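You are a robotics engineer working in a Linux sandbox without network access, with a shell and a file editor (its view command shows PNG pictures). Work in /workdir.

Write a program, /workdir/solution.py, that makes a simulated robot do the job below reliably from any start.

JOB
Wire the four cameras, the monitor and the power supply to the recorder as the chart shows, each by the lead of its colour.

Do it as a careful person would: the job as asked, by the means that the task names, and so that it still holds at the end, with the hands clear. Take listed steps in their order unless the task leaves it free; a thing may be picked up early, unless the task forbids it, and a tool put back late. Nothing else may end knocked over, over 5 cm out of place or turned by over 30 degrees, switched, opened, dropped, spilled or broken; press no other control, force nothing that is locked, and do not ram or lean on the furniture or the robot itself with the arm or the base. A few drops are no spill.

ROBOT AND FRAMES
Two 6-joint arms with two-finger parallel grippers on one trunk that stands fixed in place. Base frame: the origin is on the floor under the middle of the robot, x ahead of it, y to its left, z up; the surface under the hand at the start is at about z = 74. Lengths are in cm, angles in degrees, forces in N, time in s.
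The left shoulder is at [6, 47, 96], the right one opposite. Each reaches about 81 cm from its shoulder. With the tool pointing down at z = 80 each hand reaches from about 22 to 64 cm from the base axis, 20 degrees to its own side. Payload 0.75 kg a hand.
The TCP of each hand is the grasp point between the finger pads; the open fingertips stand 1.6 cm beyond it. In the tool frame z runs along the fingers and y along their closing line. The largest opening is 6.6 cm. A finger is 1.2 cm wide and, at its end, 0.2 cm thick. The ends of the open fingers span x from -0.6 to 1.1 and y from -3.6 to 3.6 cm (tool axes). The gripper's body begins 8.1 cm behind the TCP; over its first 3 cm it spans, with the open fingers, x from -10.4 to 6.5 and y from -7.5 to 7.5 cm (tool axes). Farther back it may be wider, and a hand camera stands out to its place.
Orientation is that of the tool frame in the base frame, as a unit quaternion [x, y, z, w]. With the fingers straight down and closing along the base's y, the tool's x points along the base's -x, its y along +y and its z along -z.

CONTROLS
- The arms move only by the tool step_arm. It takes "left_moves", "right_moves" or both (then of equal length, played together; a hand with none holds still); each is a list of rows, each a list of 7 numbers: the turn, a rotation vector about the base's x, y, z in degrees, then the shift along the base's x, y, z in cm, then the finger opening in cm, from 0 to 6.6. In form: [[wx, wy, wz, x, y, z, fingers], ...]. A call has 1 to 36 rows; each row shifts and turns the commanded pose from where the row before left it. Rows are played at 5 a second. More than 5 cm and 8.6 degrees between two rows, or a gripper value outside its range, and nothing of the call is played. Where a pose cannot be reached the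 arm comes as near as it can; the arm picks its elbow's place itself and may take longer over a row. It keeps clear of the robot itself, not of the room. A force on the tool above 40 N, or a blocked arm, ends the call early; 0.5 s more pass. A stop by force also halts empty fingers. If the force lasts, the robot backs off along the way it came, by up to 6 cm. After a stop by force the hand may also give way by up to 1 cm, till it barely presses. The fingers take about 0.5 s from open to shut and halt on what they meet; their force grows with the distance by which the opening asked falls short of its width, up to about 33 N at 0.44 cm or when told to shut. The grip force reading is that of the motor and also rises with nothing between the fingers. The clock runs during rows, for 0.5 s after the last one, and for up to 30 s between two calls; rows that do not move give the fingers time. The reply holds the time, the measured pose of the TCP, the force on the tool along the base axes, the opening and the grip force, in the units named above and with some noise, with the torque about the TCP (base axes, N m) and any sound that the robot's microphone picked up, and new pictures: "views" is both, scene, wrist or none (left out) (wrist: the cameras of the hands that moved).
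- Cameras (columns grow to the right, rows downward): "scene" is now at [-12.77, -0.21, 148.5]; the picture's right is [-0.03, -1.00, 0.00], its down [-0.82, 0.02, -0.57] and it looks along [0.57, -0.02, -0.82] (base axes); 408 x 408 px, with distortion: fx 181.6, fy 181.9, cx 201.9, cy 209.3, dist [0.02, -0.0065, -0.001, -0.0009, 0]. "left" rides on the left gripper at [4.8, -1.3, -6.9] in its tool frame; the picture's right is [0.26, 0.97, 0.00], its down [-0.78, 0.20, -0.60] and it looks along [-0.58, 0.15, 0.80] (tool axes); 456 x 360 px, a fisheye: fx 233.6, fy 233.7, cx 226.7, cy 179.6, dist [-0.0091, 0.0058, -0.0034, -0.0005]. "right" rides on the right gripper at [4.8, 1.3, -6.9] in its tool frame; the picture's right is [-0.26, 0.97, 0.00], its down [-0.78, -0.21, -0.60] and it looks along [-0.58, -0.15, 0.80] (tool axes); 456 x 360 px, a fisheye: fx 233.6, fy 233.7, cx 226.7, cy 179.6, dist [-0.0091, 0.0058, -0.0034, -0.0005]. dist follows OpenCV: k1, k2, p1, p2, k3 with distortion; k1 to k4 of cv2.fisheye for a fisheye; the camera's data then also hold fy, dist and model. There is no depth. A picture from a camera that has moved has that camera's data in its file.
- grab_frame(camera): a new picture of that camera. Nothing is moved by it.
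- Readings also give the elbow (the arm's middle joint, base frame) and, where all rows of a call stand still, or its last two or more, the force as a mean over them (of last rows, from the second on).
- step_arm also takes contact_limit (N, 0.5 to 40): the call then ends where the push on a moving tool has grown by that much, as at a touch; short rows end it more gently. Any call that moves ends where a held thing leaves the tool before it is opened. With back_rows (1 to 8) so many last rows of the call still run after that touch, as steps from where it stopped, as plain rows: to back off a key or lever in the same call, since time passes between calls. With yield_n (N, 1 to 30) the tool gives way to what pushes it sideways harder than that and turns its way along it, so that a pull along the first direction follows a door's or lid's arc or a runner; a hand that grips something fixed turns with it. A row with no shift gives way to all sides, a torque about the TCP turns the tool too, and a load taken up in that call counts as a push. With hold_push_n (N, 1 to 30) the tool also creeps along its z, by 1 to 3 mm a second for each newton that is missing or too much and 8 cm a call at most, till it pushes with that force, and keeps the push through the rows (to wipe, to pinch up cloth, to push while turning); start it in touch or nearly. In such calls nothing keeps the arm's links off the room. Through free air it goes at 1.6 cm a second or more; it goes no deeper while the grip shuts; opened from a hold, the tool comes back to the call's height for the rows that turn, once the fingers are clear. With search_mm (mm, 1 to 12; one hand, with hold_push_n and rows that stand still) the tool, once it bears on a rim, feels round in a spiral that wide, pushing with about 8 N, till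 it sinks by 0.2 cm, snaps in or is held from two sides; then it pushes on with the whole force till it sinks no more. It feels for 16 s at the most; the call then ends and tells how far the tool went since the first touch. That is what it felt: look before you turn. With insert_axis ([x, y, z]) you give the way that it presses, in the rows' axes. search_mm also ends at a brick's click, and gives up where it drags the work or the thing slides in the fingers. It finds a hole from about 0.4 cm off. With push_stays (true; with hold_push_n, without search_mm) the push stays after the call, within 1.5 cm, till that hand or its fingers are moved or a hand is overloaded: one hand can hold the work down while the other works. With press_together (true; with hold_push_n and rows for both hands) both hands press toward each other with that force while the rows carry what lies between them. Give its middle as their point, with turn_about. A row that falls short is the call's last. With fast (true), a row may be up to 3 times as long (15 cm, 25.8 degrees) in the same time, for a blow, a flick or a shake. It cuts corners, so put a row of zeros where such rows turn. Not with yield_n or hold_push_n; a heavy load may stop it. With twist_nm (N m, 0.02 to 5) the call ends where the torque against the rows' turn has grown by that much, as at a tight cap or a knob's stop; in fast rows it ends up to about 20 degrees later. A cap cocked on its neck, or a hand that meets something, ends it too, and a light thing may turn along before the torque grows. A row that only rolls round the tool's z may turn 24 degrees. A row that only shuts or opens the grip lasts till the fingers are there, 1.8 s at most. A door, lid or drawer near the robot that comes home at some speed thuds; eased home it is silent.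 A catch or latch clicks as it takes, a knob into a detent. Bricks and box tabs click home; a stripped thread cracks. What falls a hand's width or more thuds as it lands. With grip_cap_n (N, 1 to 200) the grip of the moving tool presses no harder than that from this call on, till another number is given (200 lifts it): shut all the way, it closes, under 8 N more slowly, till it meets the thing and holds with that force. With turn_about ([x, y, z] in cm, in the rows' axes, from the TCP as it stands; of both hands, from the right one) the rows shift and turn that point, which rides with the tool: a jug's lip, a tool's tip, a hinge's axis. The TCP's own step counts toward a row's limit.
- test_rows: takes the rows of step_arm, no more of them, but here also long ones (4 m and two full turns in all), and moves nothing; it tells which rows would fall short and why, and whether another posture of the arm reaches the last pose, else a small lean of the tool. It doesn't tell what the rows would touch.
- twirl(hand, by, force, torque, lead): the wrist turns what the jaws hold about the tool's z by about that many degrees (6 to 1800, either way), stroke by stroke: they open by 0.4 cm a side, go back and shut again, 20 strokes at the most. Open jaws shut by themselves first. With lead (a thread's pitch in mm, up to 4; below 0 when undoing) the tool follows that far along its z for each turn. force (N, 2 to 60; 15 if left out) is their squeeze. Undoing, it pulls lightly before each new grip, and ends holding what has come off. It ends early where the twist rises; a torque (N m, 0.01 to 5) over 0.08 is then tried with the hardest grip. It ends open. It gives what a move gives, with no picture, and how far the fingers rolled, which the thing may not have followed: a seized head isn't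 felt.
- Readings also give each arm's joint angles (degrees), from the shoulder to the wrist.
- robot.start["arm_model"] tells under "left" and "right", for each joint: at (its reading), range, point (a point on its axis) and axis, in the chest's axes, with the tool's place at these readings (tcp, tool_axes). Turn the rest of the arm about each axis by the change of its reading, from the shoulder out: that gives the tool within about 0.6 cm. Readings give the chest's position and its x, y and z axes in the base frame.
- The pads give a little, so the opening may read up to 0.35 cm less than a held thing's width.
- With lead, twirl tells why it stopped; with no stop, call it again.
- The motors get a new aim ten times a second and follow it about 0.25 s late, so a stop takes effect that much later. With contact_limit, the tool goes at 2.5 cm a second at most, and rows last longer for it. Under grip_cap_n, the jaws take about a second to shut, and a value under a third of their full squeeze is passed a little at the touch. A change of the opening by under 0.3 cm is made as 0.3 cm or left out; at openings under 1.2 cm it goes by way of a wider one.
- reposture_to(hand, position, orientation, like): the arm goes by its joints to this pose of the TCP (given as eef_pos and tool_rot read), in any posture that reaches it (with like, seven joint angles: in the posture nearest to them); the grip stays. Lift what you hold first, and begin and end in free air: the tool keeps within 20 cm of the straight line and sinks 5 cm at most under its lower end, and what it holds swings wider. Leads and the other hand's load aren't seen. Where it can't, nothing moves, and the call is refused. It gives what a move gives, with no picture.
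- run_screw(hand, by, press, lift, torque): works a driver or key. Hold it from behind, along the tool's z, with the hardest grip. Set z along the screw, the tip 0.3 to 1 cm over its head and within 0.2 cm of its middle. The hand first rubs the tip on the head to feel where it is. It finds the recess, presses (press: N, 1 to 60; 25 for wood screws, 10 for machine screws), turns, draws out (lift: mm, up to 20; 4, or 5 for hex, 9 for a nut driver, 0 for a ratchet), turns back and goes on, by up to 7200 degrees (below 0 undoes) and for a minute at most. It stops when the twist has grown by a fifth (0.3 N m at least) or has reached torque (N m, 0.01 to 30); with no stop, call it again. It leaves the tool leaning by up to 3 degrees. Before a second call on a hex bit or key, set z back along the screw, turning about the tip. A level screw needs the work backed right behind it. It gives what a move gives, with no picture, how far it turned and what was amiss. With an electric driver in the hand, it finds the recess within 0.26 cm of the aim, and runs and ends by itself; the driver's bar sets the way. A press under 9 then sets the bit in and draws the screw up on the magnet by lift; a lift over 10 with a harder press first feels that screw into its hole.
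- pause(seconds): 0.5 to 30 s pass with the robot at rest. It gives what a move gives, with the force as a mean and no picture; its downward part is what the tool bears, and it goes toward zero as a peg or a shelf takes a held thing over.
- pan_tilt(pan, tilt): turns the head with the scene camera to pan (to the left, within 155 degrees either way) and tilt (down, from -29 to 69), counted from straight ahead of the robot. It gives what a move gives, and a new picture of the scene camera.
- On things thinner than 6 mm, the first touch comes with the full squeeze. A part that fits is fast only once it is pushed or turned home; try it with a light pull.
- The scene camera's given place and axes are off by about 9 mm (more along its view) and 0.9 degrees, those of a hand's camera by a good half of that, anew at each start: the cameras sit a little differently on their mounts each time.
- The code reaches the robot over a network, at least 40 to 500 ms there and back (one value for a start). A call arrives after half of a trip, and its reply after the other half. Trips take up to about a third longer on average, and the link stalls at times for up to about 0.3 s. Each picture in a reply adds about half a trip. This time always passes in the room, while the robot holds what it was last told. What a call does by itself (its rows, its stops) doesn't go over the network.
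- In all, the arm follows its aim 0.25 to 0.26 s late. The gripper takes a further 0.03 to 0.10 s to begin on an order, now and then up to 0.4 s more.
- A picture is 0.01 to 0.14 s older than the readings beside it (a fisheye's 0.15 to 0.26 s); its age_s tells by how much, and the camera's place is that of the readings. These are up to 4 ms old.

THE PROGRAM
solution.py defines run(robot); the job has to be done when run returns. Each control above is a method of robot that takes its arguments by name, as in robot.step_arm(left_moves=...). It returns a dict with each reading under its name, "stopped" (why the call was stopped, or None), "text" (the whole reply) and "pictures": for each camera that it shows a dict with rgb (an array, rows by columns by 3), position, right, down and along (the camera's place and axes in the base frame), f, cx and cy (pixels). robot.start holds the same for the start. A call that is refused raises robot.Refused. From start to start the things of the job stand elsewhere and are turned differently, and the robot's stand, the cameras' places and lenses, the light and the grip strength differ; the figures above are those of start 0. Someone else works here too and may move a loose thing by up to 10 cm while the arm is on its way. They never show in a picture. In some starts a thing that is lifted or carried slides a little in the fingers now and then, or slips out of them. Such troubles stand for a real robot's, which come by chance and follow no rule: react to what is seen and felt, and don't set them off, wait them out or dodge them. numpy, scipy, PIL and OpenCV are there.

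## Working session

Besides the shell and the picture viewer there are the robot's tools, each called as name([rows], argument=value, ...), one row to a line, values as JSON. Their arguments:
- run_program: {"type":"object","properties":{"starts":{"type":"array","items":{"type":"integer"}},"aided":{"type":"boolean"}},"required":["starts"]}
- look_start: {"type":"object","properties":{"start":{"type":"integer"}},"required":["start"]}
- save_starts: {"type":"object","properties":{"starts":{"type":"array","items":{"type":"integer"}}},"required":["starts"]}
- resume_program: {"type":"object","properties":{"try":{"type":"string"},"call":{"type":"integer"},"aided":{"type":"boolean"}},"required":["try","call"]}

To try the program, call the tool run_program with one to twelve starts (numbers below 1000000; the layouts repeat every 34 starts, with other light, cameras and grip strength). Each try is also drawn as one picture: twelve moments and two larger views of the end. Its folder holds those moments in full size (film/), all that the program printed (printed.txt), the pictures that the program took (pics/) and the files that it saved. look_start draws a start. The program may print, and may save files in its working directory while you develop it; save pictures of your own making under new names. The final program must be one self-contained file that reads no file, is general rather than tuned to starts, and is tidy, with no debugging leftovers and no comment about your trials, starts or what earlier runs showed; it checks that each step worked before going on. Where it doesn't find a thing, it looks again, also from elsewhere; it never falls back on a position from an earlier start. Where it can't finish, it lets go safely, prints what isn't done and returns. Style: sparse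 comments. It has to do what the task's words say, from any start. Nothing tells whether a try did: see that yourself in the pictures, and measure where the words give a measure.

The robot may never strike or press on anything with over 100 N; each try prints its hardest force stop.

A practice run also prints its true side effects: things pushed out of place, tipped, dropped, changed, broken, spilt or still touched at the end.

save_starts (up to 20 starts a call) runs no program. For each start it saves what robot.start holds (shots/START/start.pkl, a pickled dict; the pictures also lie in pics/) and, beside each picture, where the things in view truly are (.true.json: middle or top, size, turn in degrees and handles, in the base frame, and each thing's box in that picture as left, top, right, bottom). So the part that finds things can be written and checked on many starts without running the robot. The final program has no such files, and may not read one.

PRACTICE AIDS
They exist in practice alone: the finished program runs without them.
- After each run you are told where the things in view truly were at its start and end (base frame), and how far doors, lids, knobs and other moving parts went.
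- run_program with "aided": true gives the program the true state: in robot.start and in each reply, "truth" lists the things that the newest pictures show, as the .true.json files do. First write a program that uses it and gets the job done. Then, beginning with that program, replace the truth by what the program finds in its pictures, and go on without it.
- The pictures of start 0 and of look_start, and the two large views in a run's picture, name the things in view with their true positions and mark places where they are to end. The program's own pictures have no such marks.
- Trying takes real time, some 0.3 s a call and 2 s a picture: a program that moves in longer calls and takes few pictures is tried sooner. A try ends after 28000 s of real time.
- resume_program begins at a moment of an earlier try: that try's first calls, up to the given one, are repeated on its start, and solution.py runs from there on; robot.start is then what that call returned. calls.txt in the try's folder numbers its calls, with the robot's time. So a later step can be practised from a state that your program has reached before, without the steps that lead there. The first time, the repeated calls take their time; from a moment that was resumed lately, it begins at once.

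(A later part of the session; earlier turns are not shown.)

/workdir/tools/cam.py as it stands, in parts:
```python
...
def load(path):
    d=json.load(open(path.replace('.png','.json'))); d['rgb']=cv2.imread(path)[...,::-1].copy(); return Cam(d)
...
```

View /workdir/v/e1.png

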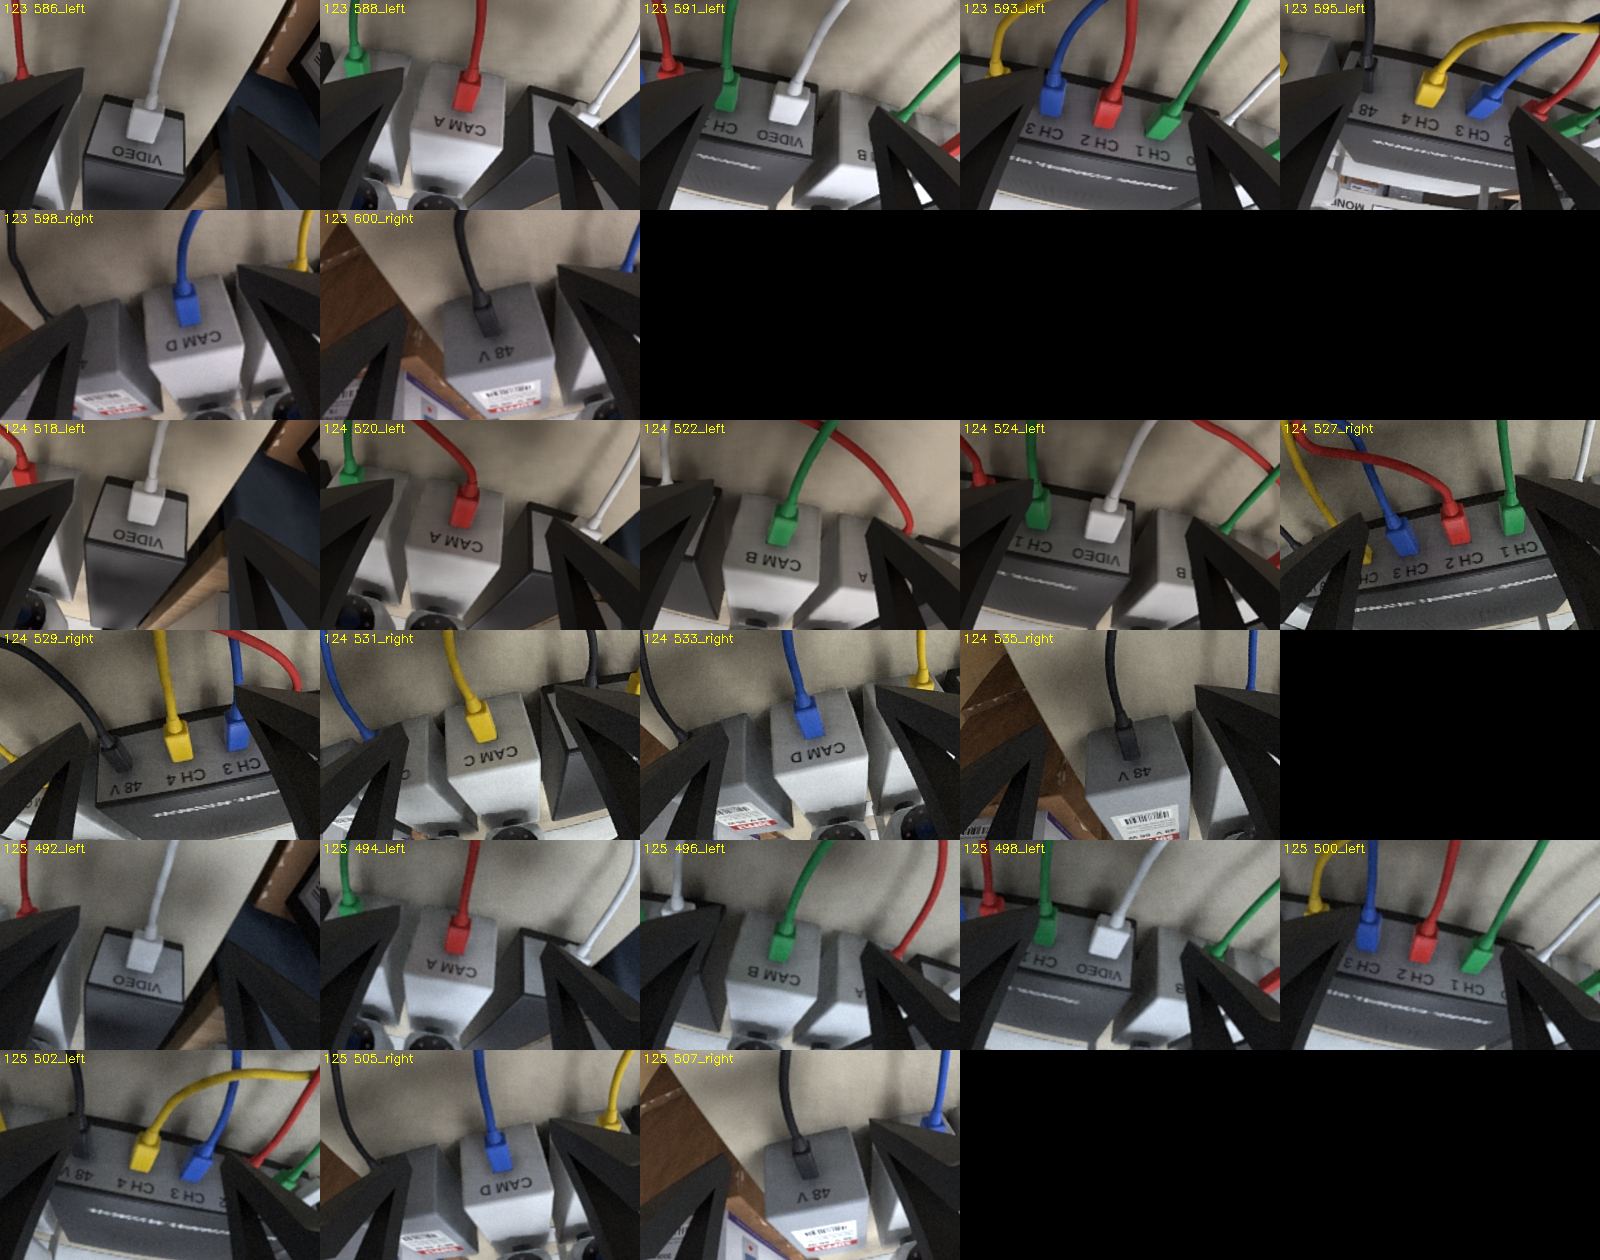

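View /workdir/v/e2.png

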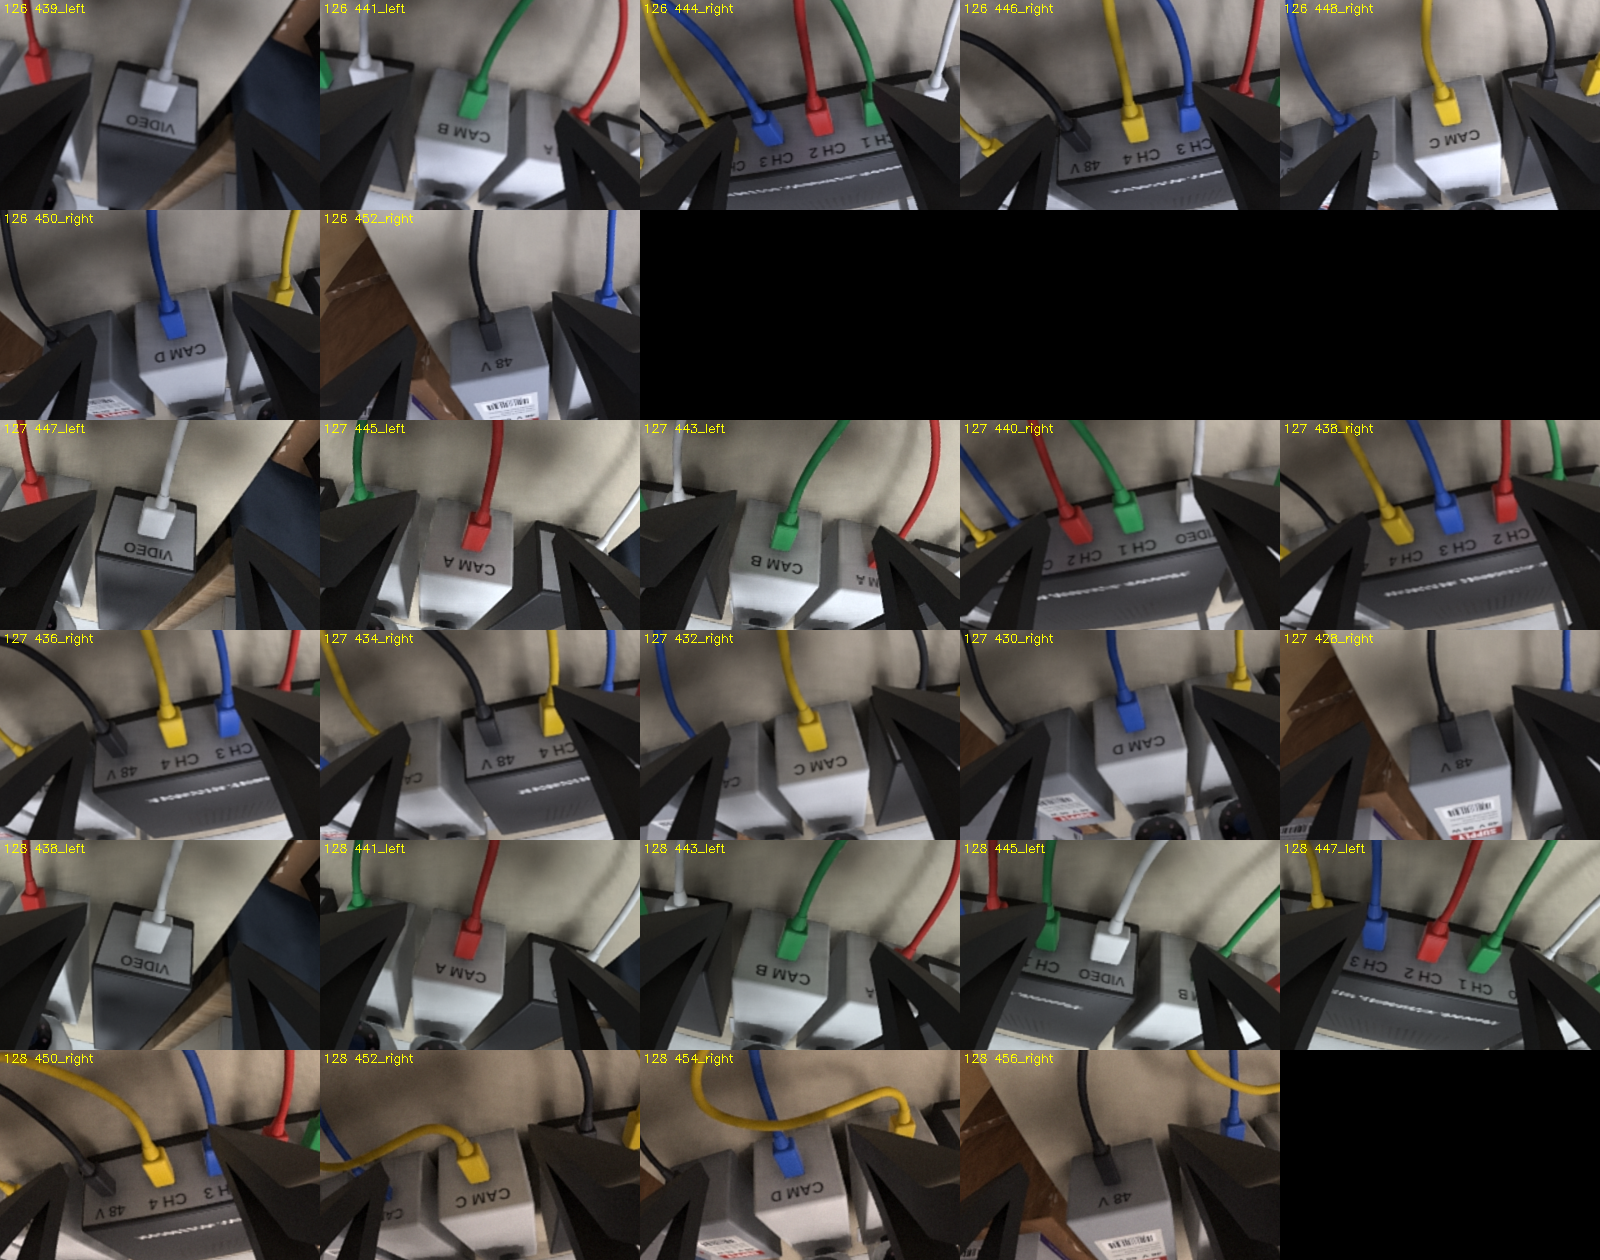

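View /workdir/v/e3.png

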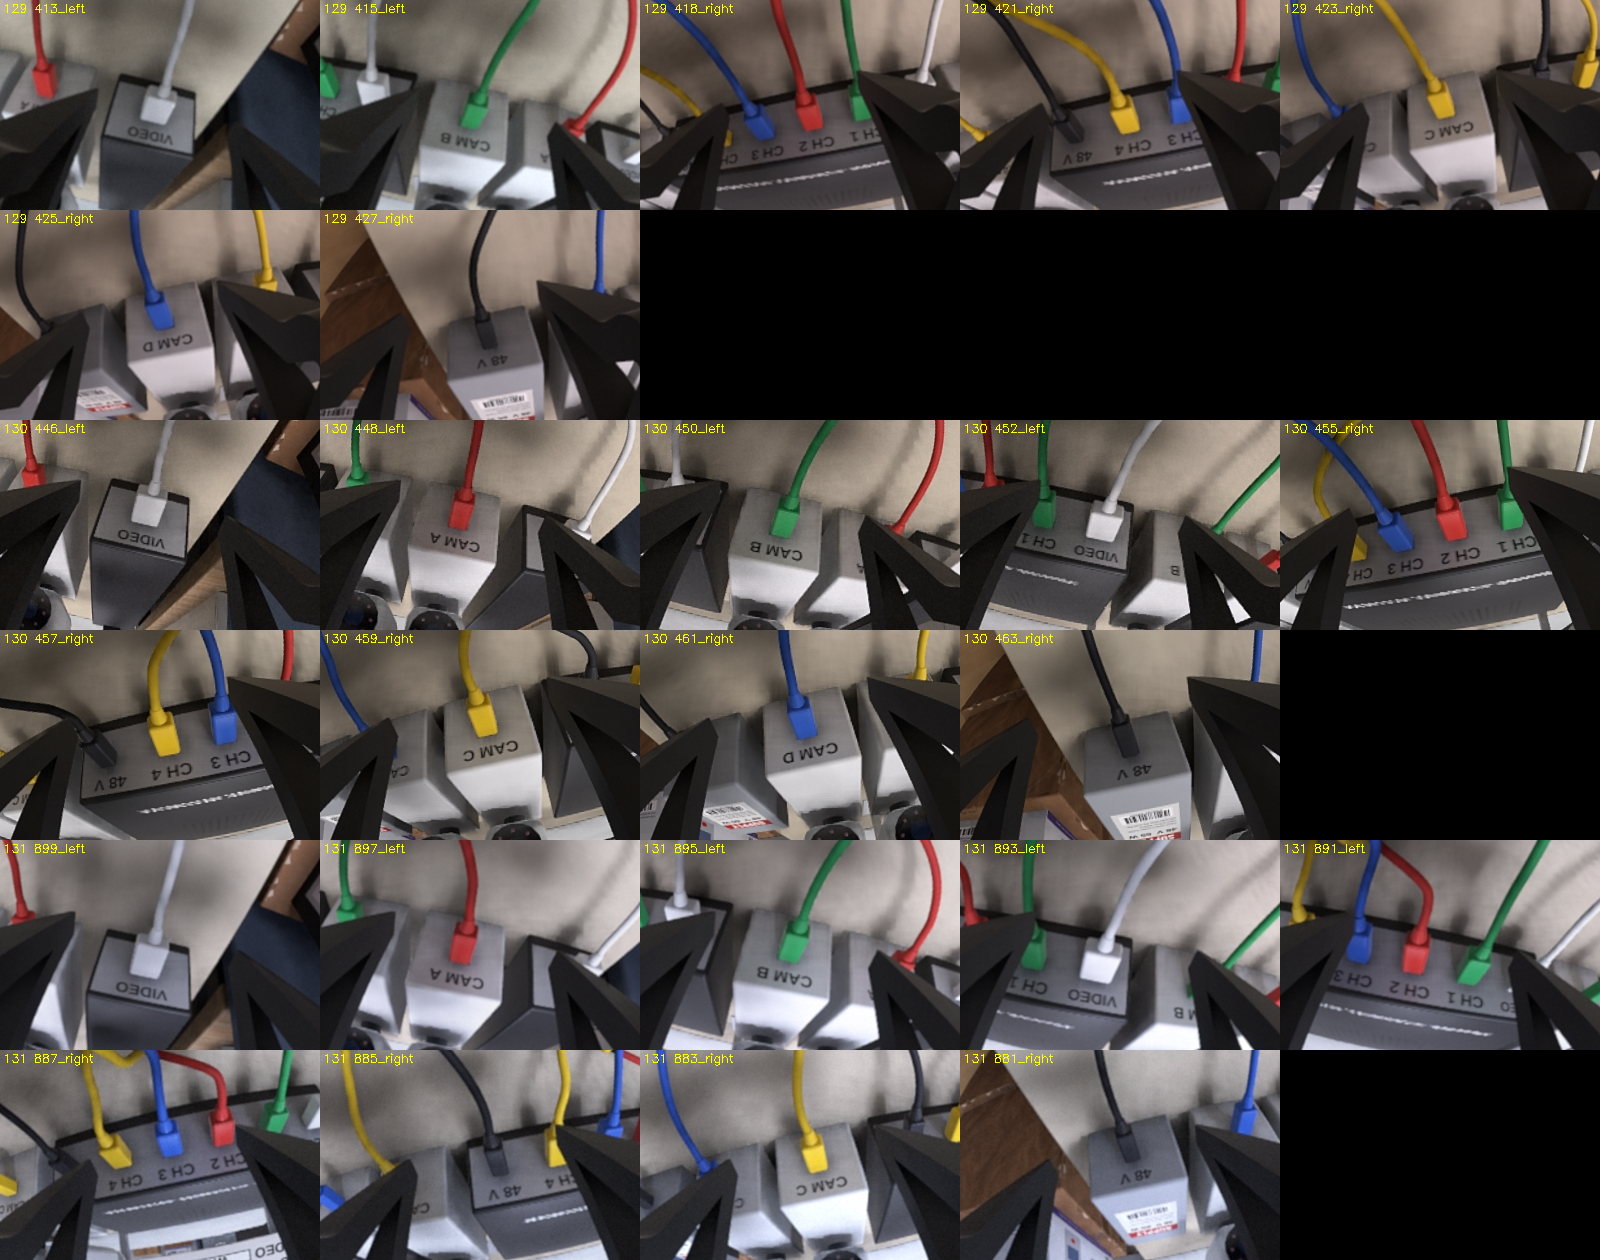

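View /workdir/v/e4.png

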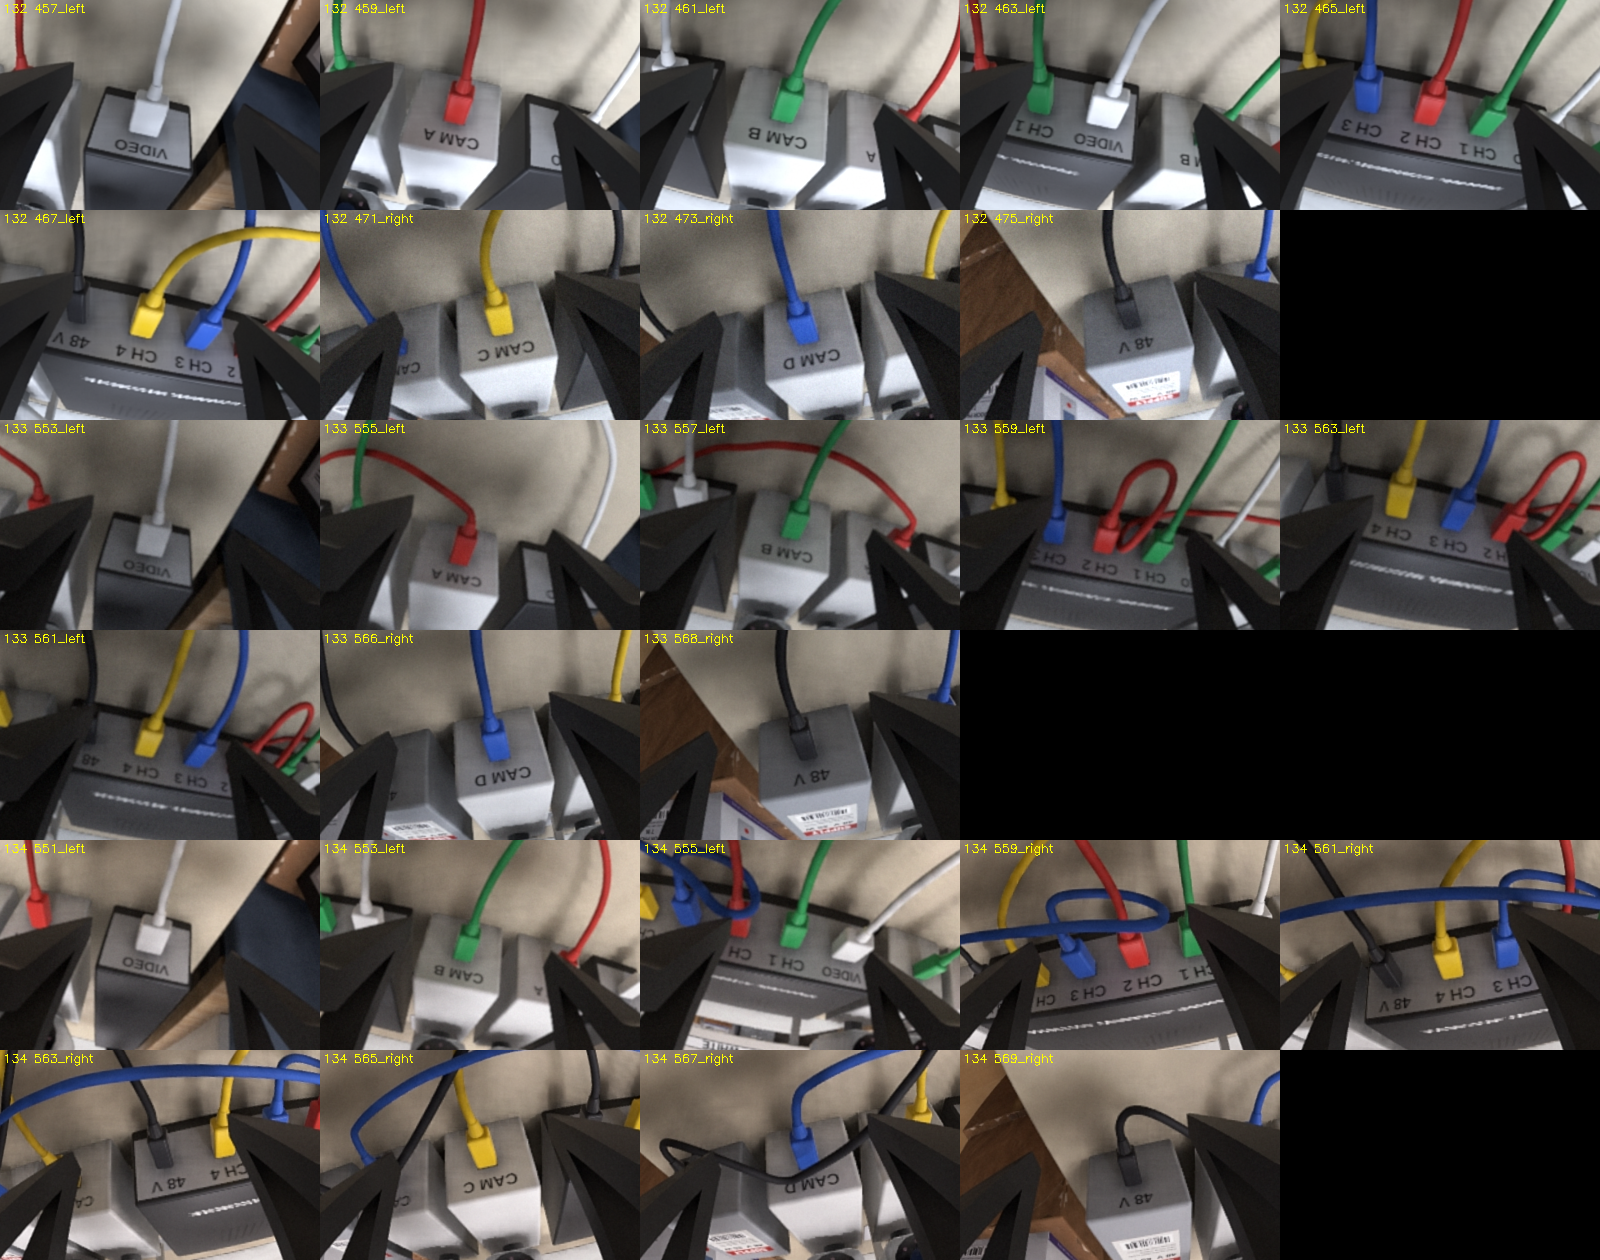

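```bash
cd /workdir && python3 - <<'EOF'
import cv2, numpy as np
ims=[]
for s,f in (('123','595_left'),('125','502_left'),('133','563_left'),('132','467_left')):
    im=cv2.imread(f'runs/057_start{s}/pics/{f}.png')[40:200,0:260]
    im=cv2.resize(im,None,fx=3,fy=3,interpolation=cv2.INTER_CUBIC)
    cv2.putText(im,s+' '+f,(5,20),0,.6,(0,255,255),2); ims.append(im)
cv2.imwrite('v/e5.png',np.vstack([np.hstack(ims[:2]),np.hstack(ims[2:])]))
EOF
cat runs/057_start*/printed.txt | sed -E 's/(red|green|blue|yellow|white|black)/X/; s/[0-9.]+ cm/N cm/' | sort | uniq -c | sort -rn; grep -l "held up" runs/057_start*/printed.txt; grep -n -A4 "^WIRING" solution.py; md5sum solution.py
```

```text
     12 all twelve plugs are home
     11 the X plug sits badly in the fingers
      7 the X lead is caught
      5 the grip on the X plug is N cm wide
      4 the X plug is not where it seemed to be
      3 the right hand was held up
      2 there is no room for the hand
      2 the grip on the X lead is N cm wide
      1 the X plug slipped out
runs/057_start123/printed.txt
runs/057_start131/printed.txt
1143:WIRING = {'green': ('CAM B', 'CH 1'), 'red': ('CAM A', 'CH 2'), 'blue': ('CAM D', 'CH 3'), 'yellow': ('CAM C', 'CH 4'),
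1144-          'black': ('supply', '48 V'), 'white': ('monitor', 'VIDEO')}
1145-STIFFNESS = np.array([1.2, 4.5, 4.5, .65, .9, .4])
1146-# force, and the yaw and rise by which the plug is rocked
1147-PUSHES = ((8, 0, 0), (14, 0, 0), (19, 0, 0), (22, 0, 3), (24, -3, 0), (26, 3, 0), (28, 0, -3), (32, 0, 4), (36, -3, 1), (40, 3, 1))
54bdd18b91a4304c0b9c59c6e90a8358  solution.py
```

View /workdir/v/e5.png

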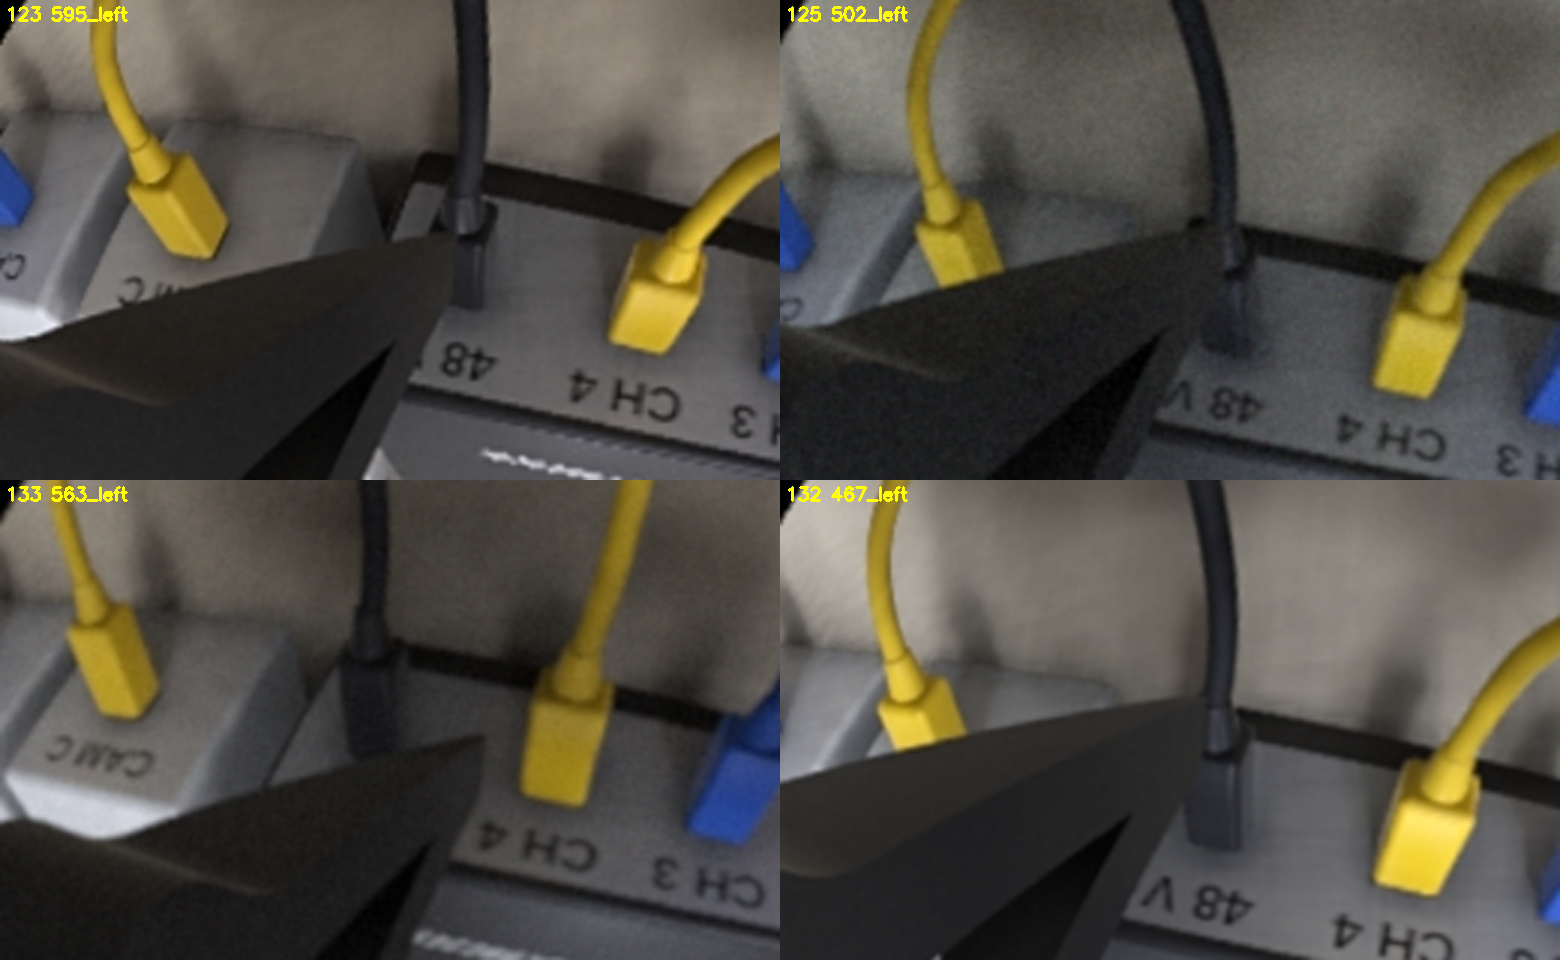

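```bash
cd /workdir && python3 - <<'EOF'
import cv2, numpy as np, glob, json, os
fs=sorted(glob.glob('runs/057_start125/pics/*.png'),key=lambda f:int(os.path.basename(f).split('_')[0]))
P=np.array([49.3,-13.0,77.8]); ims=[]
for f in fs[::-1]:
    if 'scene' in f: continue
    c=json.load(open(f[:-3]+'json')); d=P-c['position']
    q=np.array([d@c['right'],d@c['down'],d@c['along']]); r=np.hypot(*q[:2]); th=np.arctan2(r,q[2])
    u,v=c['cx']+c['f']*th*q[0]/r,c['cy']+c['f']*th*q[1]/r
    if 10<u<446 and 10<v<350 and np.linalg.norm(d)<32:
        im=cv2.getRectSubPix(cv2.imread(f),(100,100),(float(u),float(v)))
        im=cv2.resize(im,None,fx=3,fy=3,interpolation=cv2.INTER_CUBIC)
        cv2.putText(im,os.path.basename(f)[:-4],(5,20),0,.6,(0,255,255),2); ims.append(im)
    if len(ims)==15: break
while len(ims)<15: ims.append(np.zeros_like(ims[0]))
cv2.imwrite('v/e6.png',np.vstack([np.hstack(ims[i:i+5]) for i in (0,5,10)]))
EOF
```

```text
(no output)
```

View /workdir/v/e6.png

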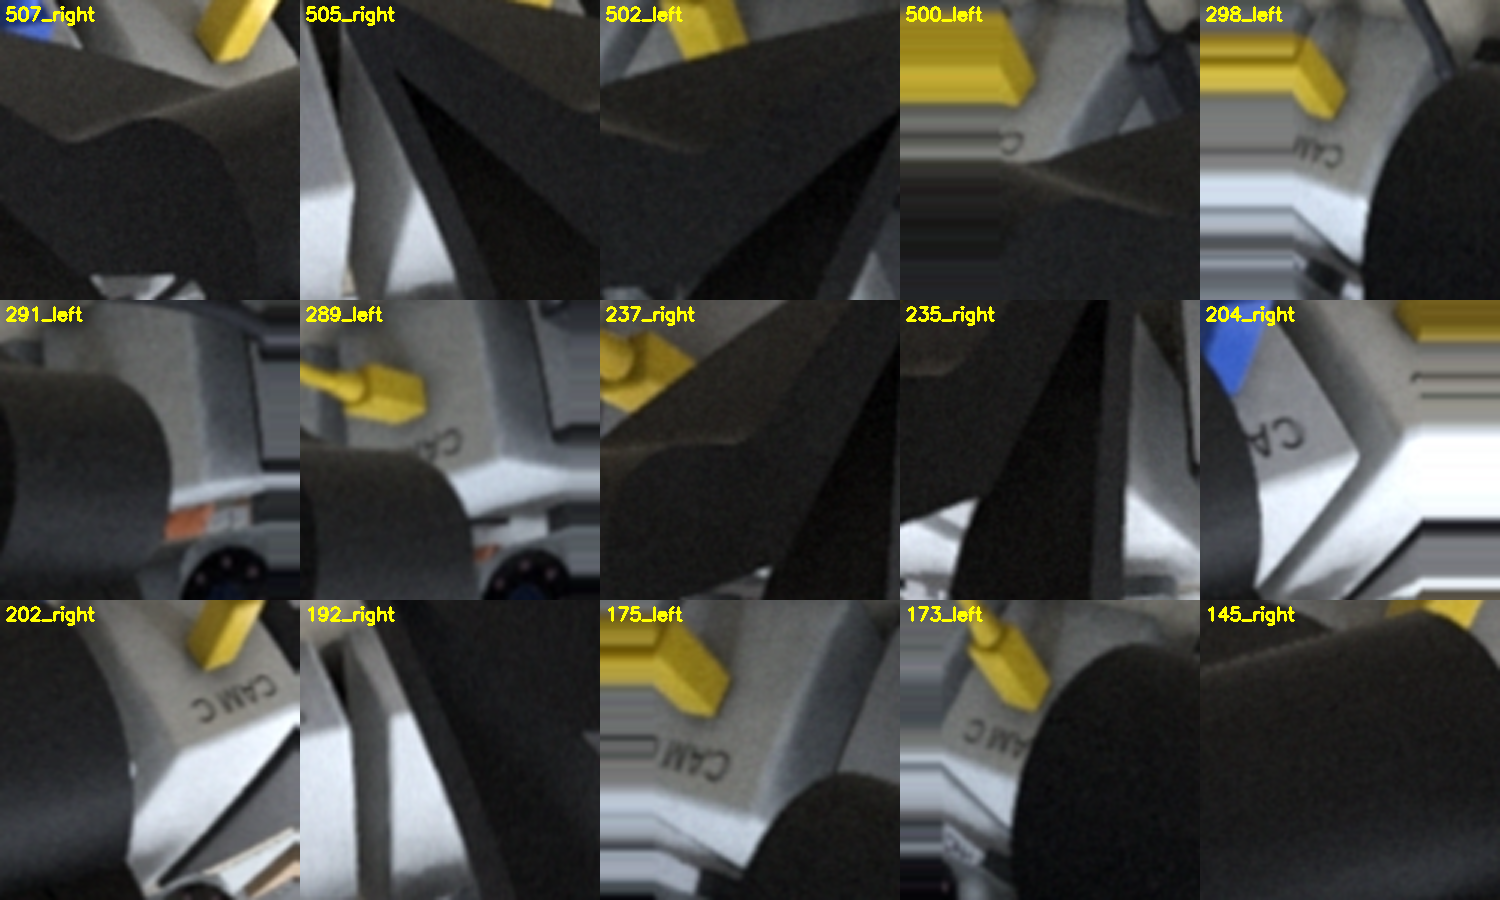

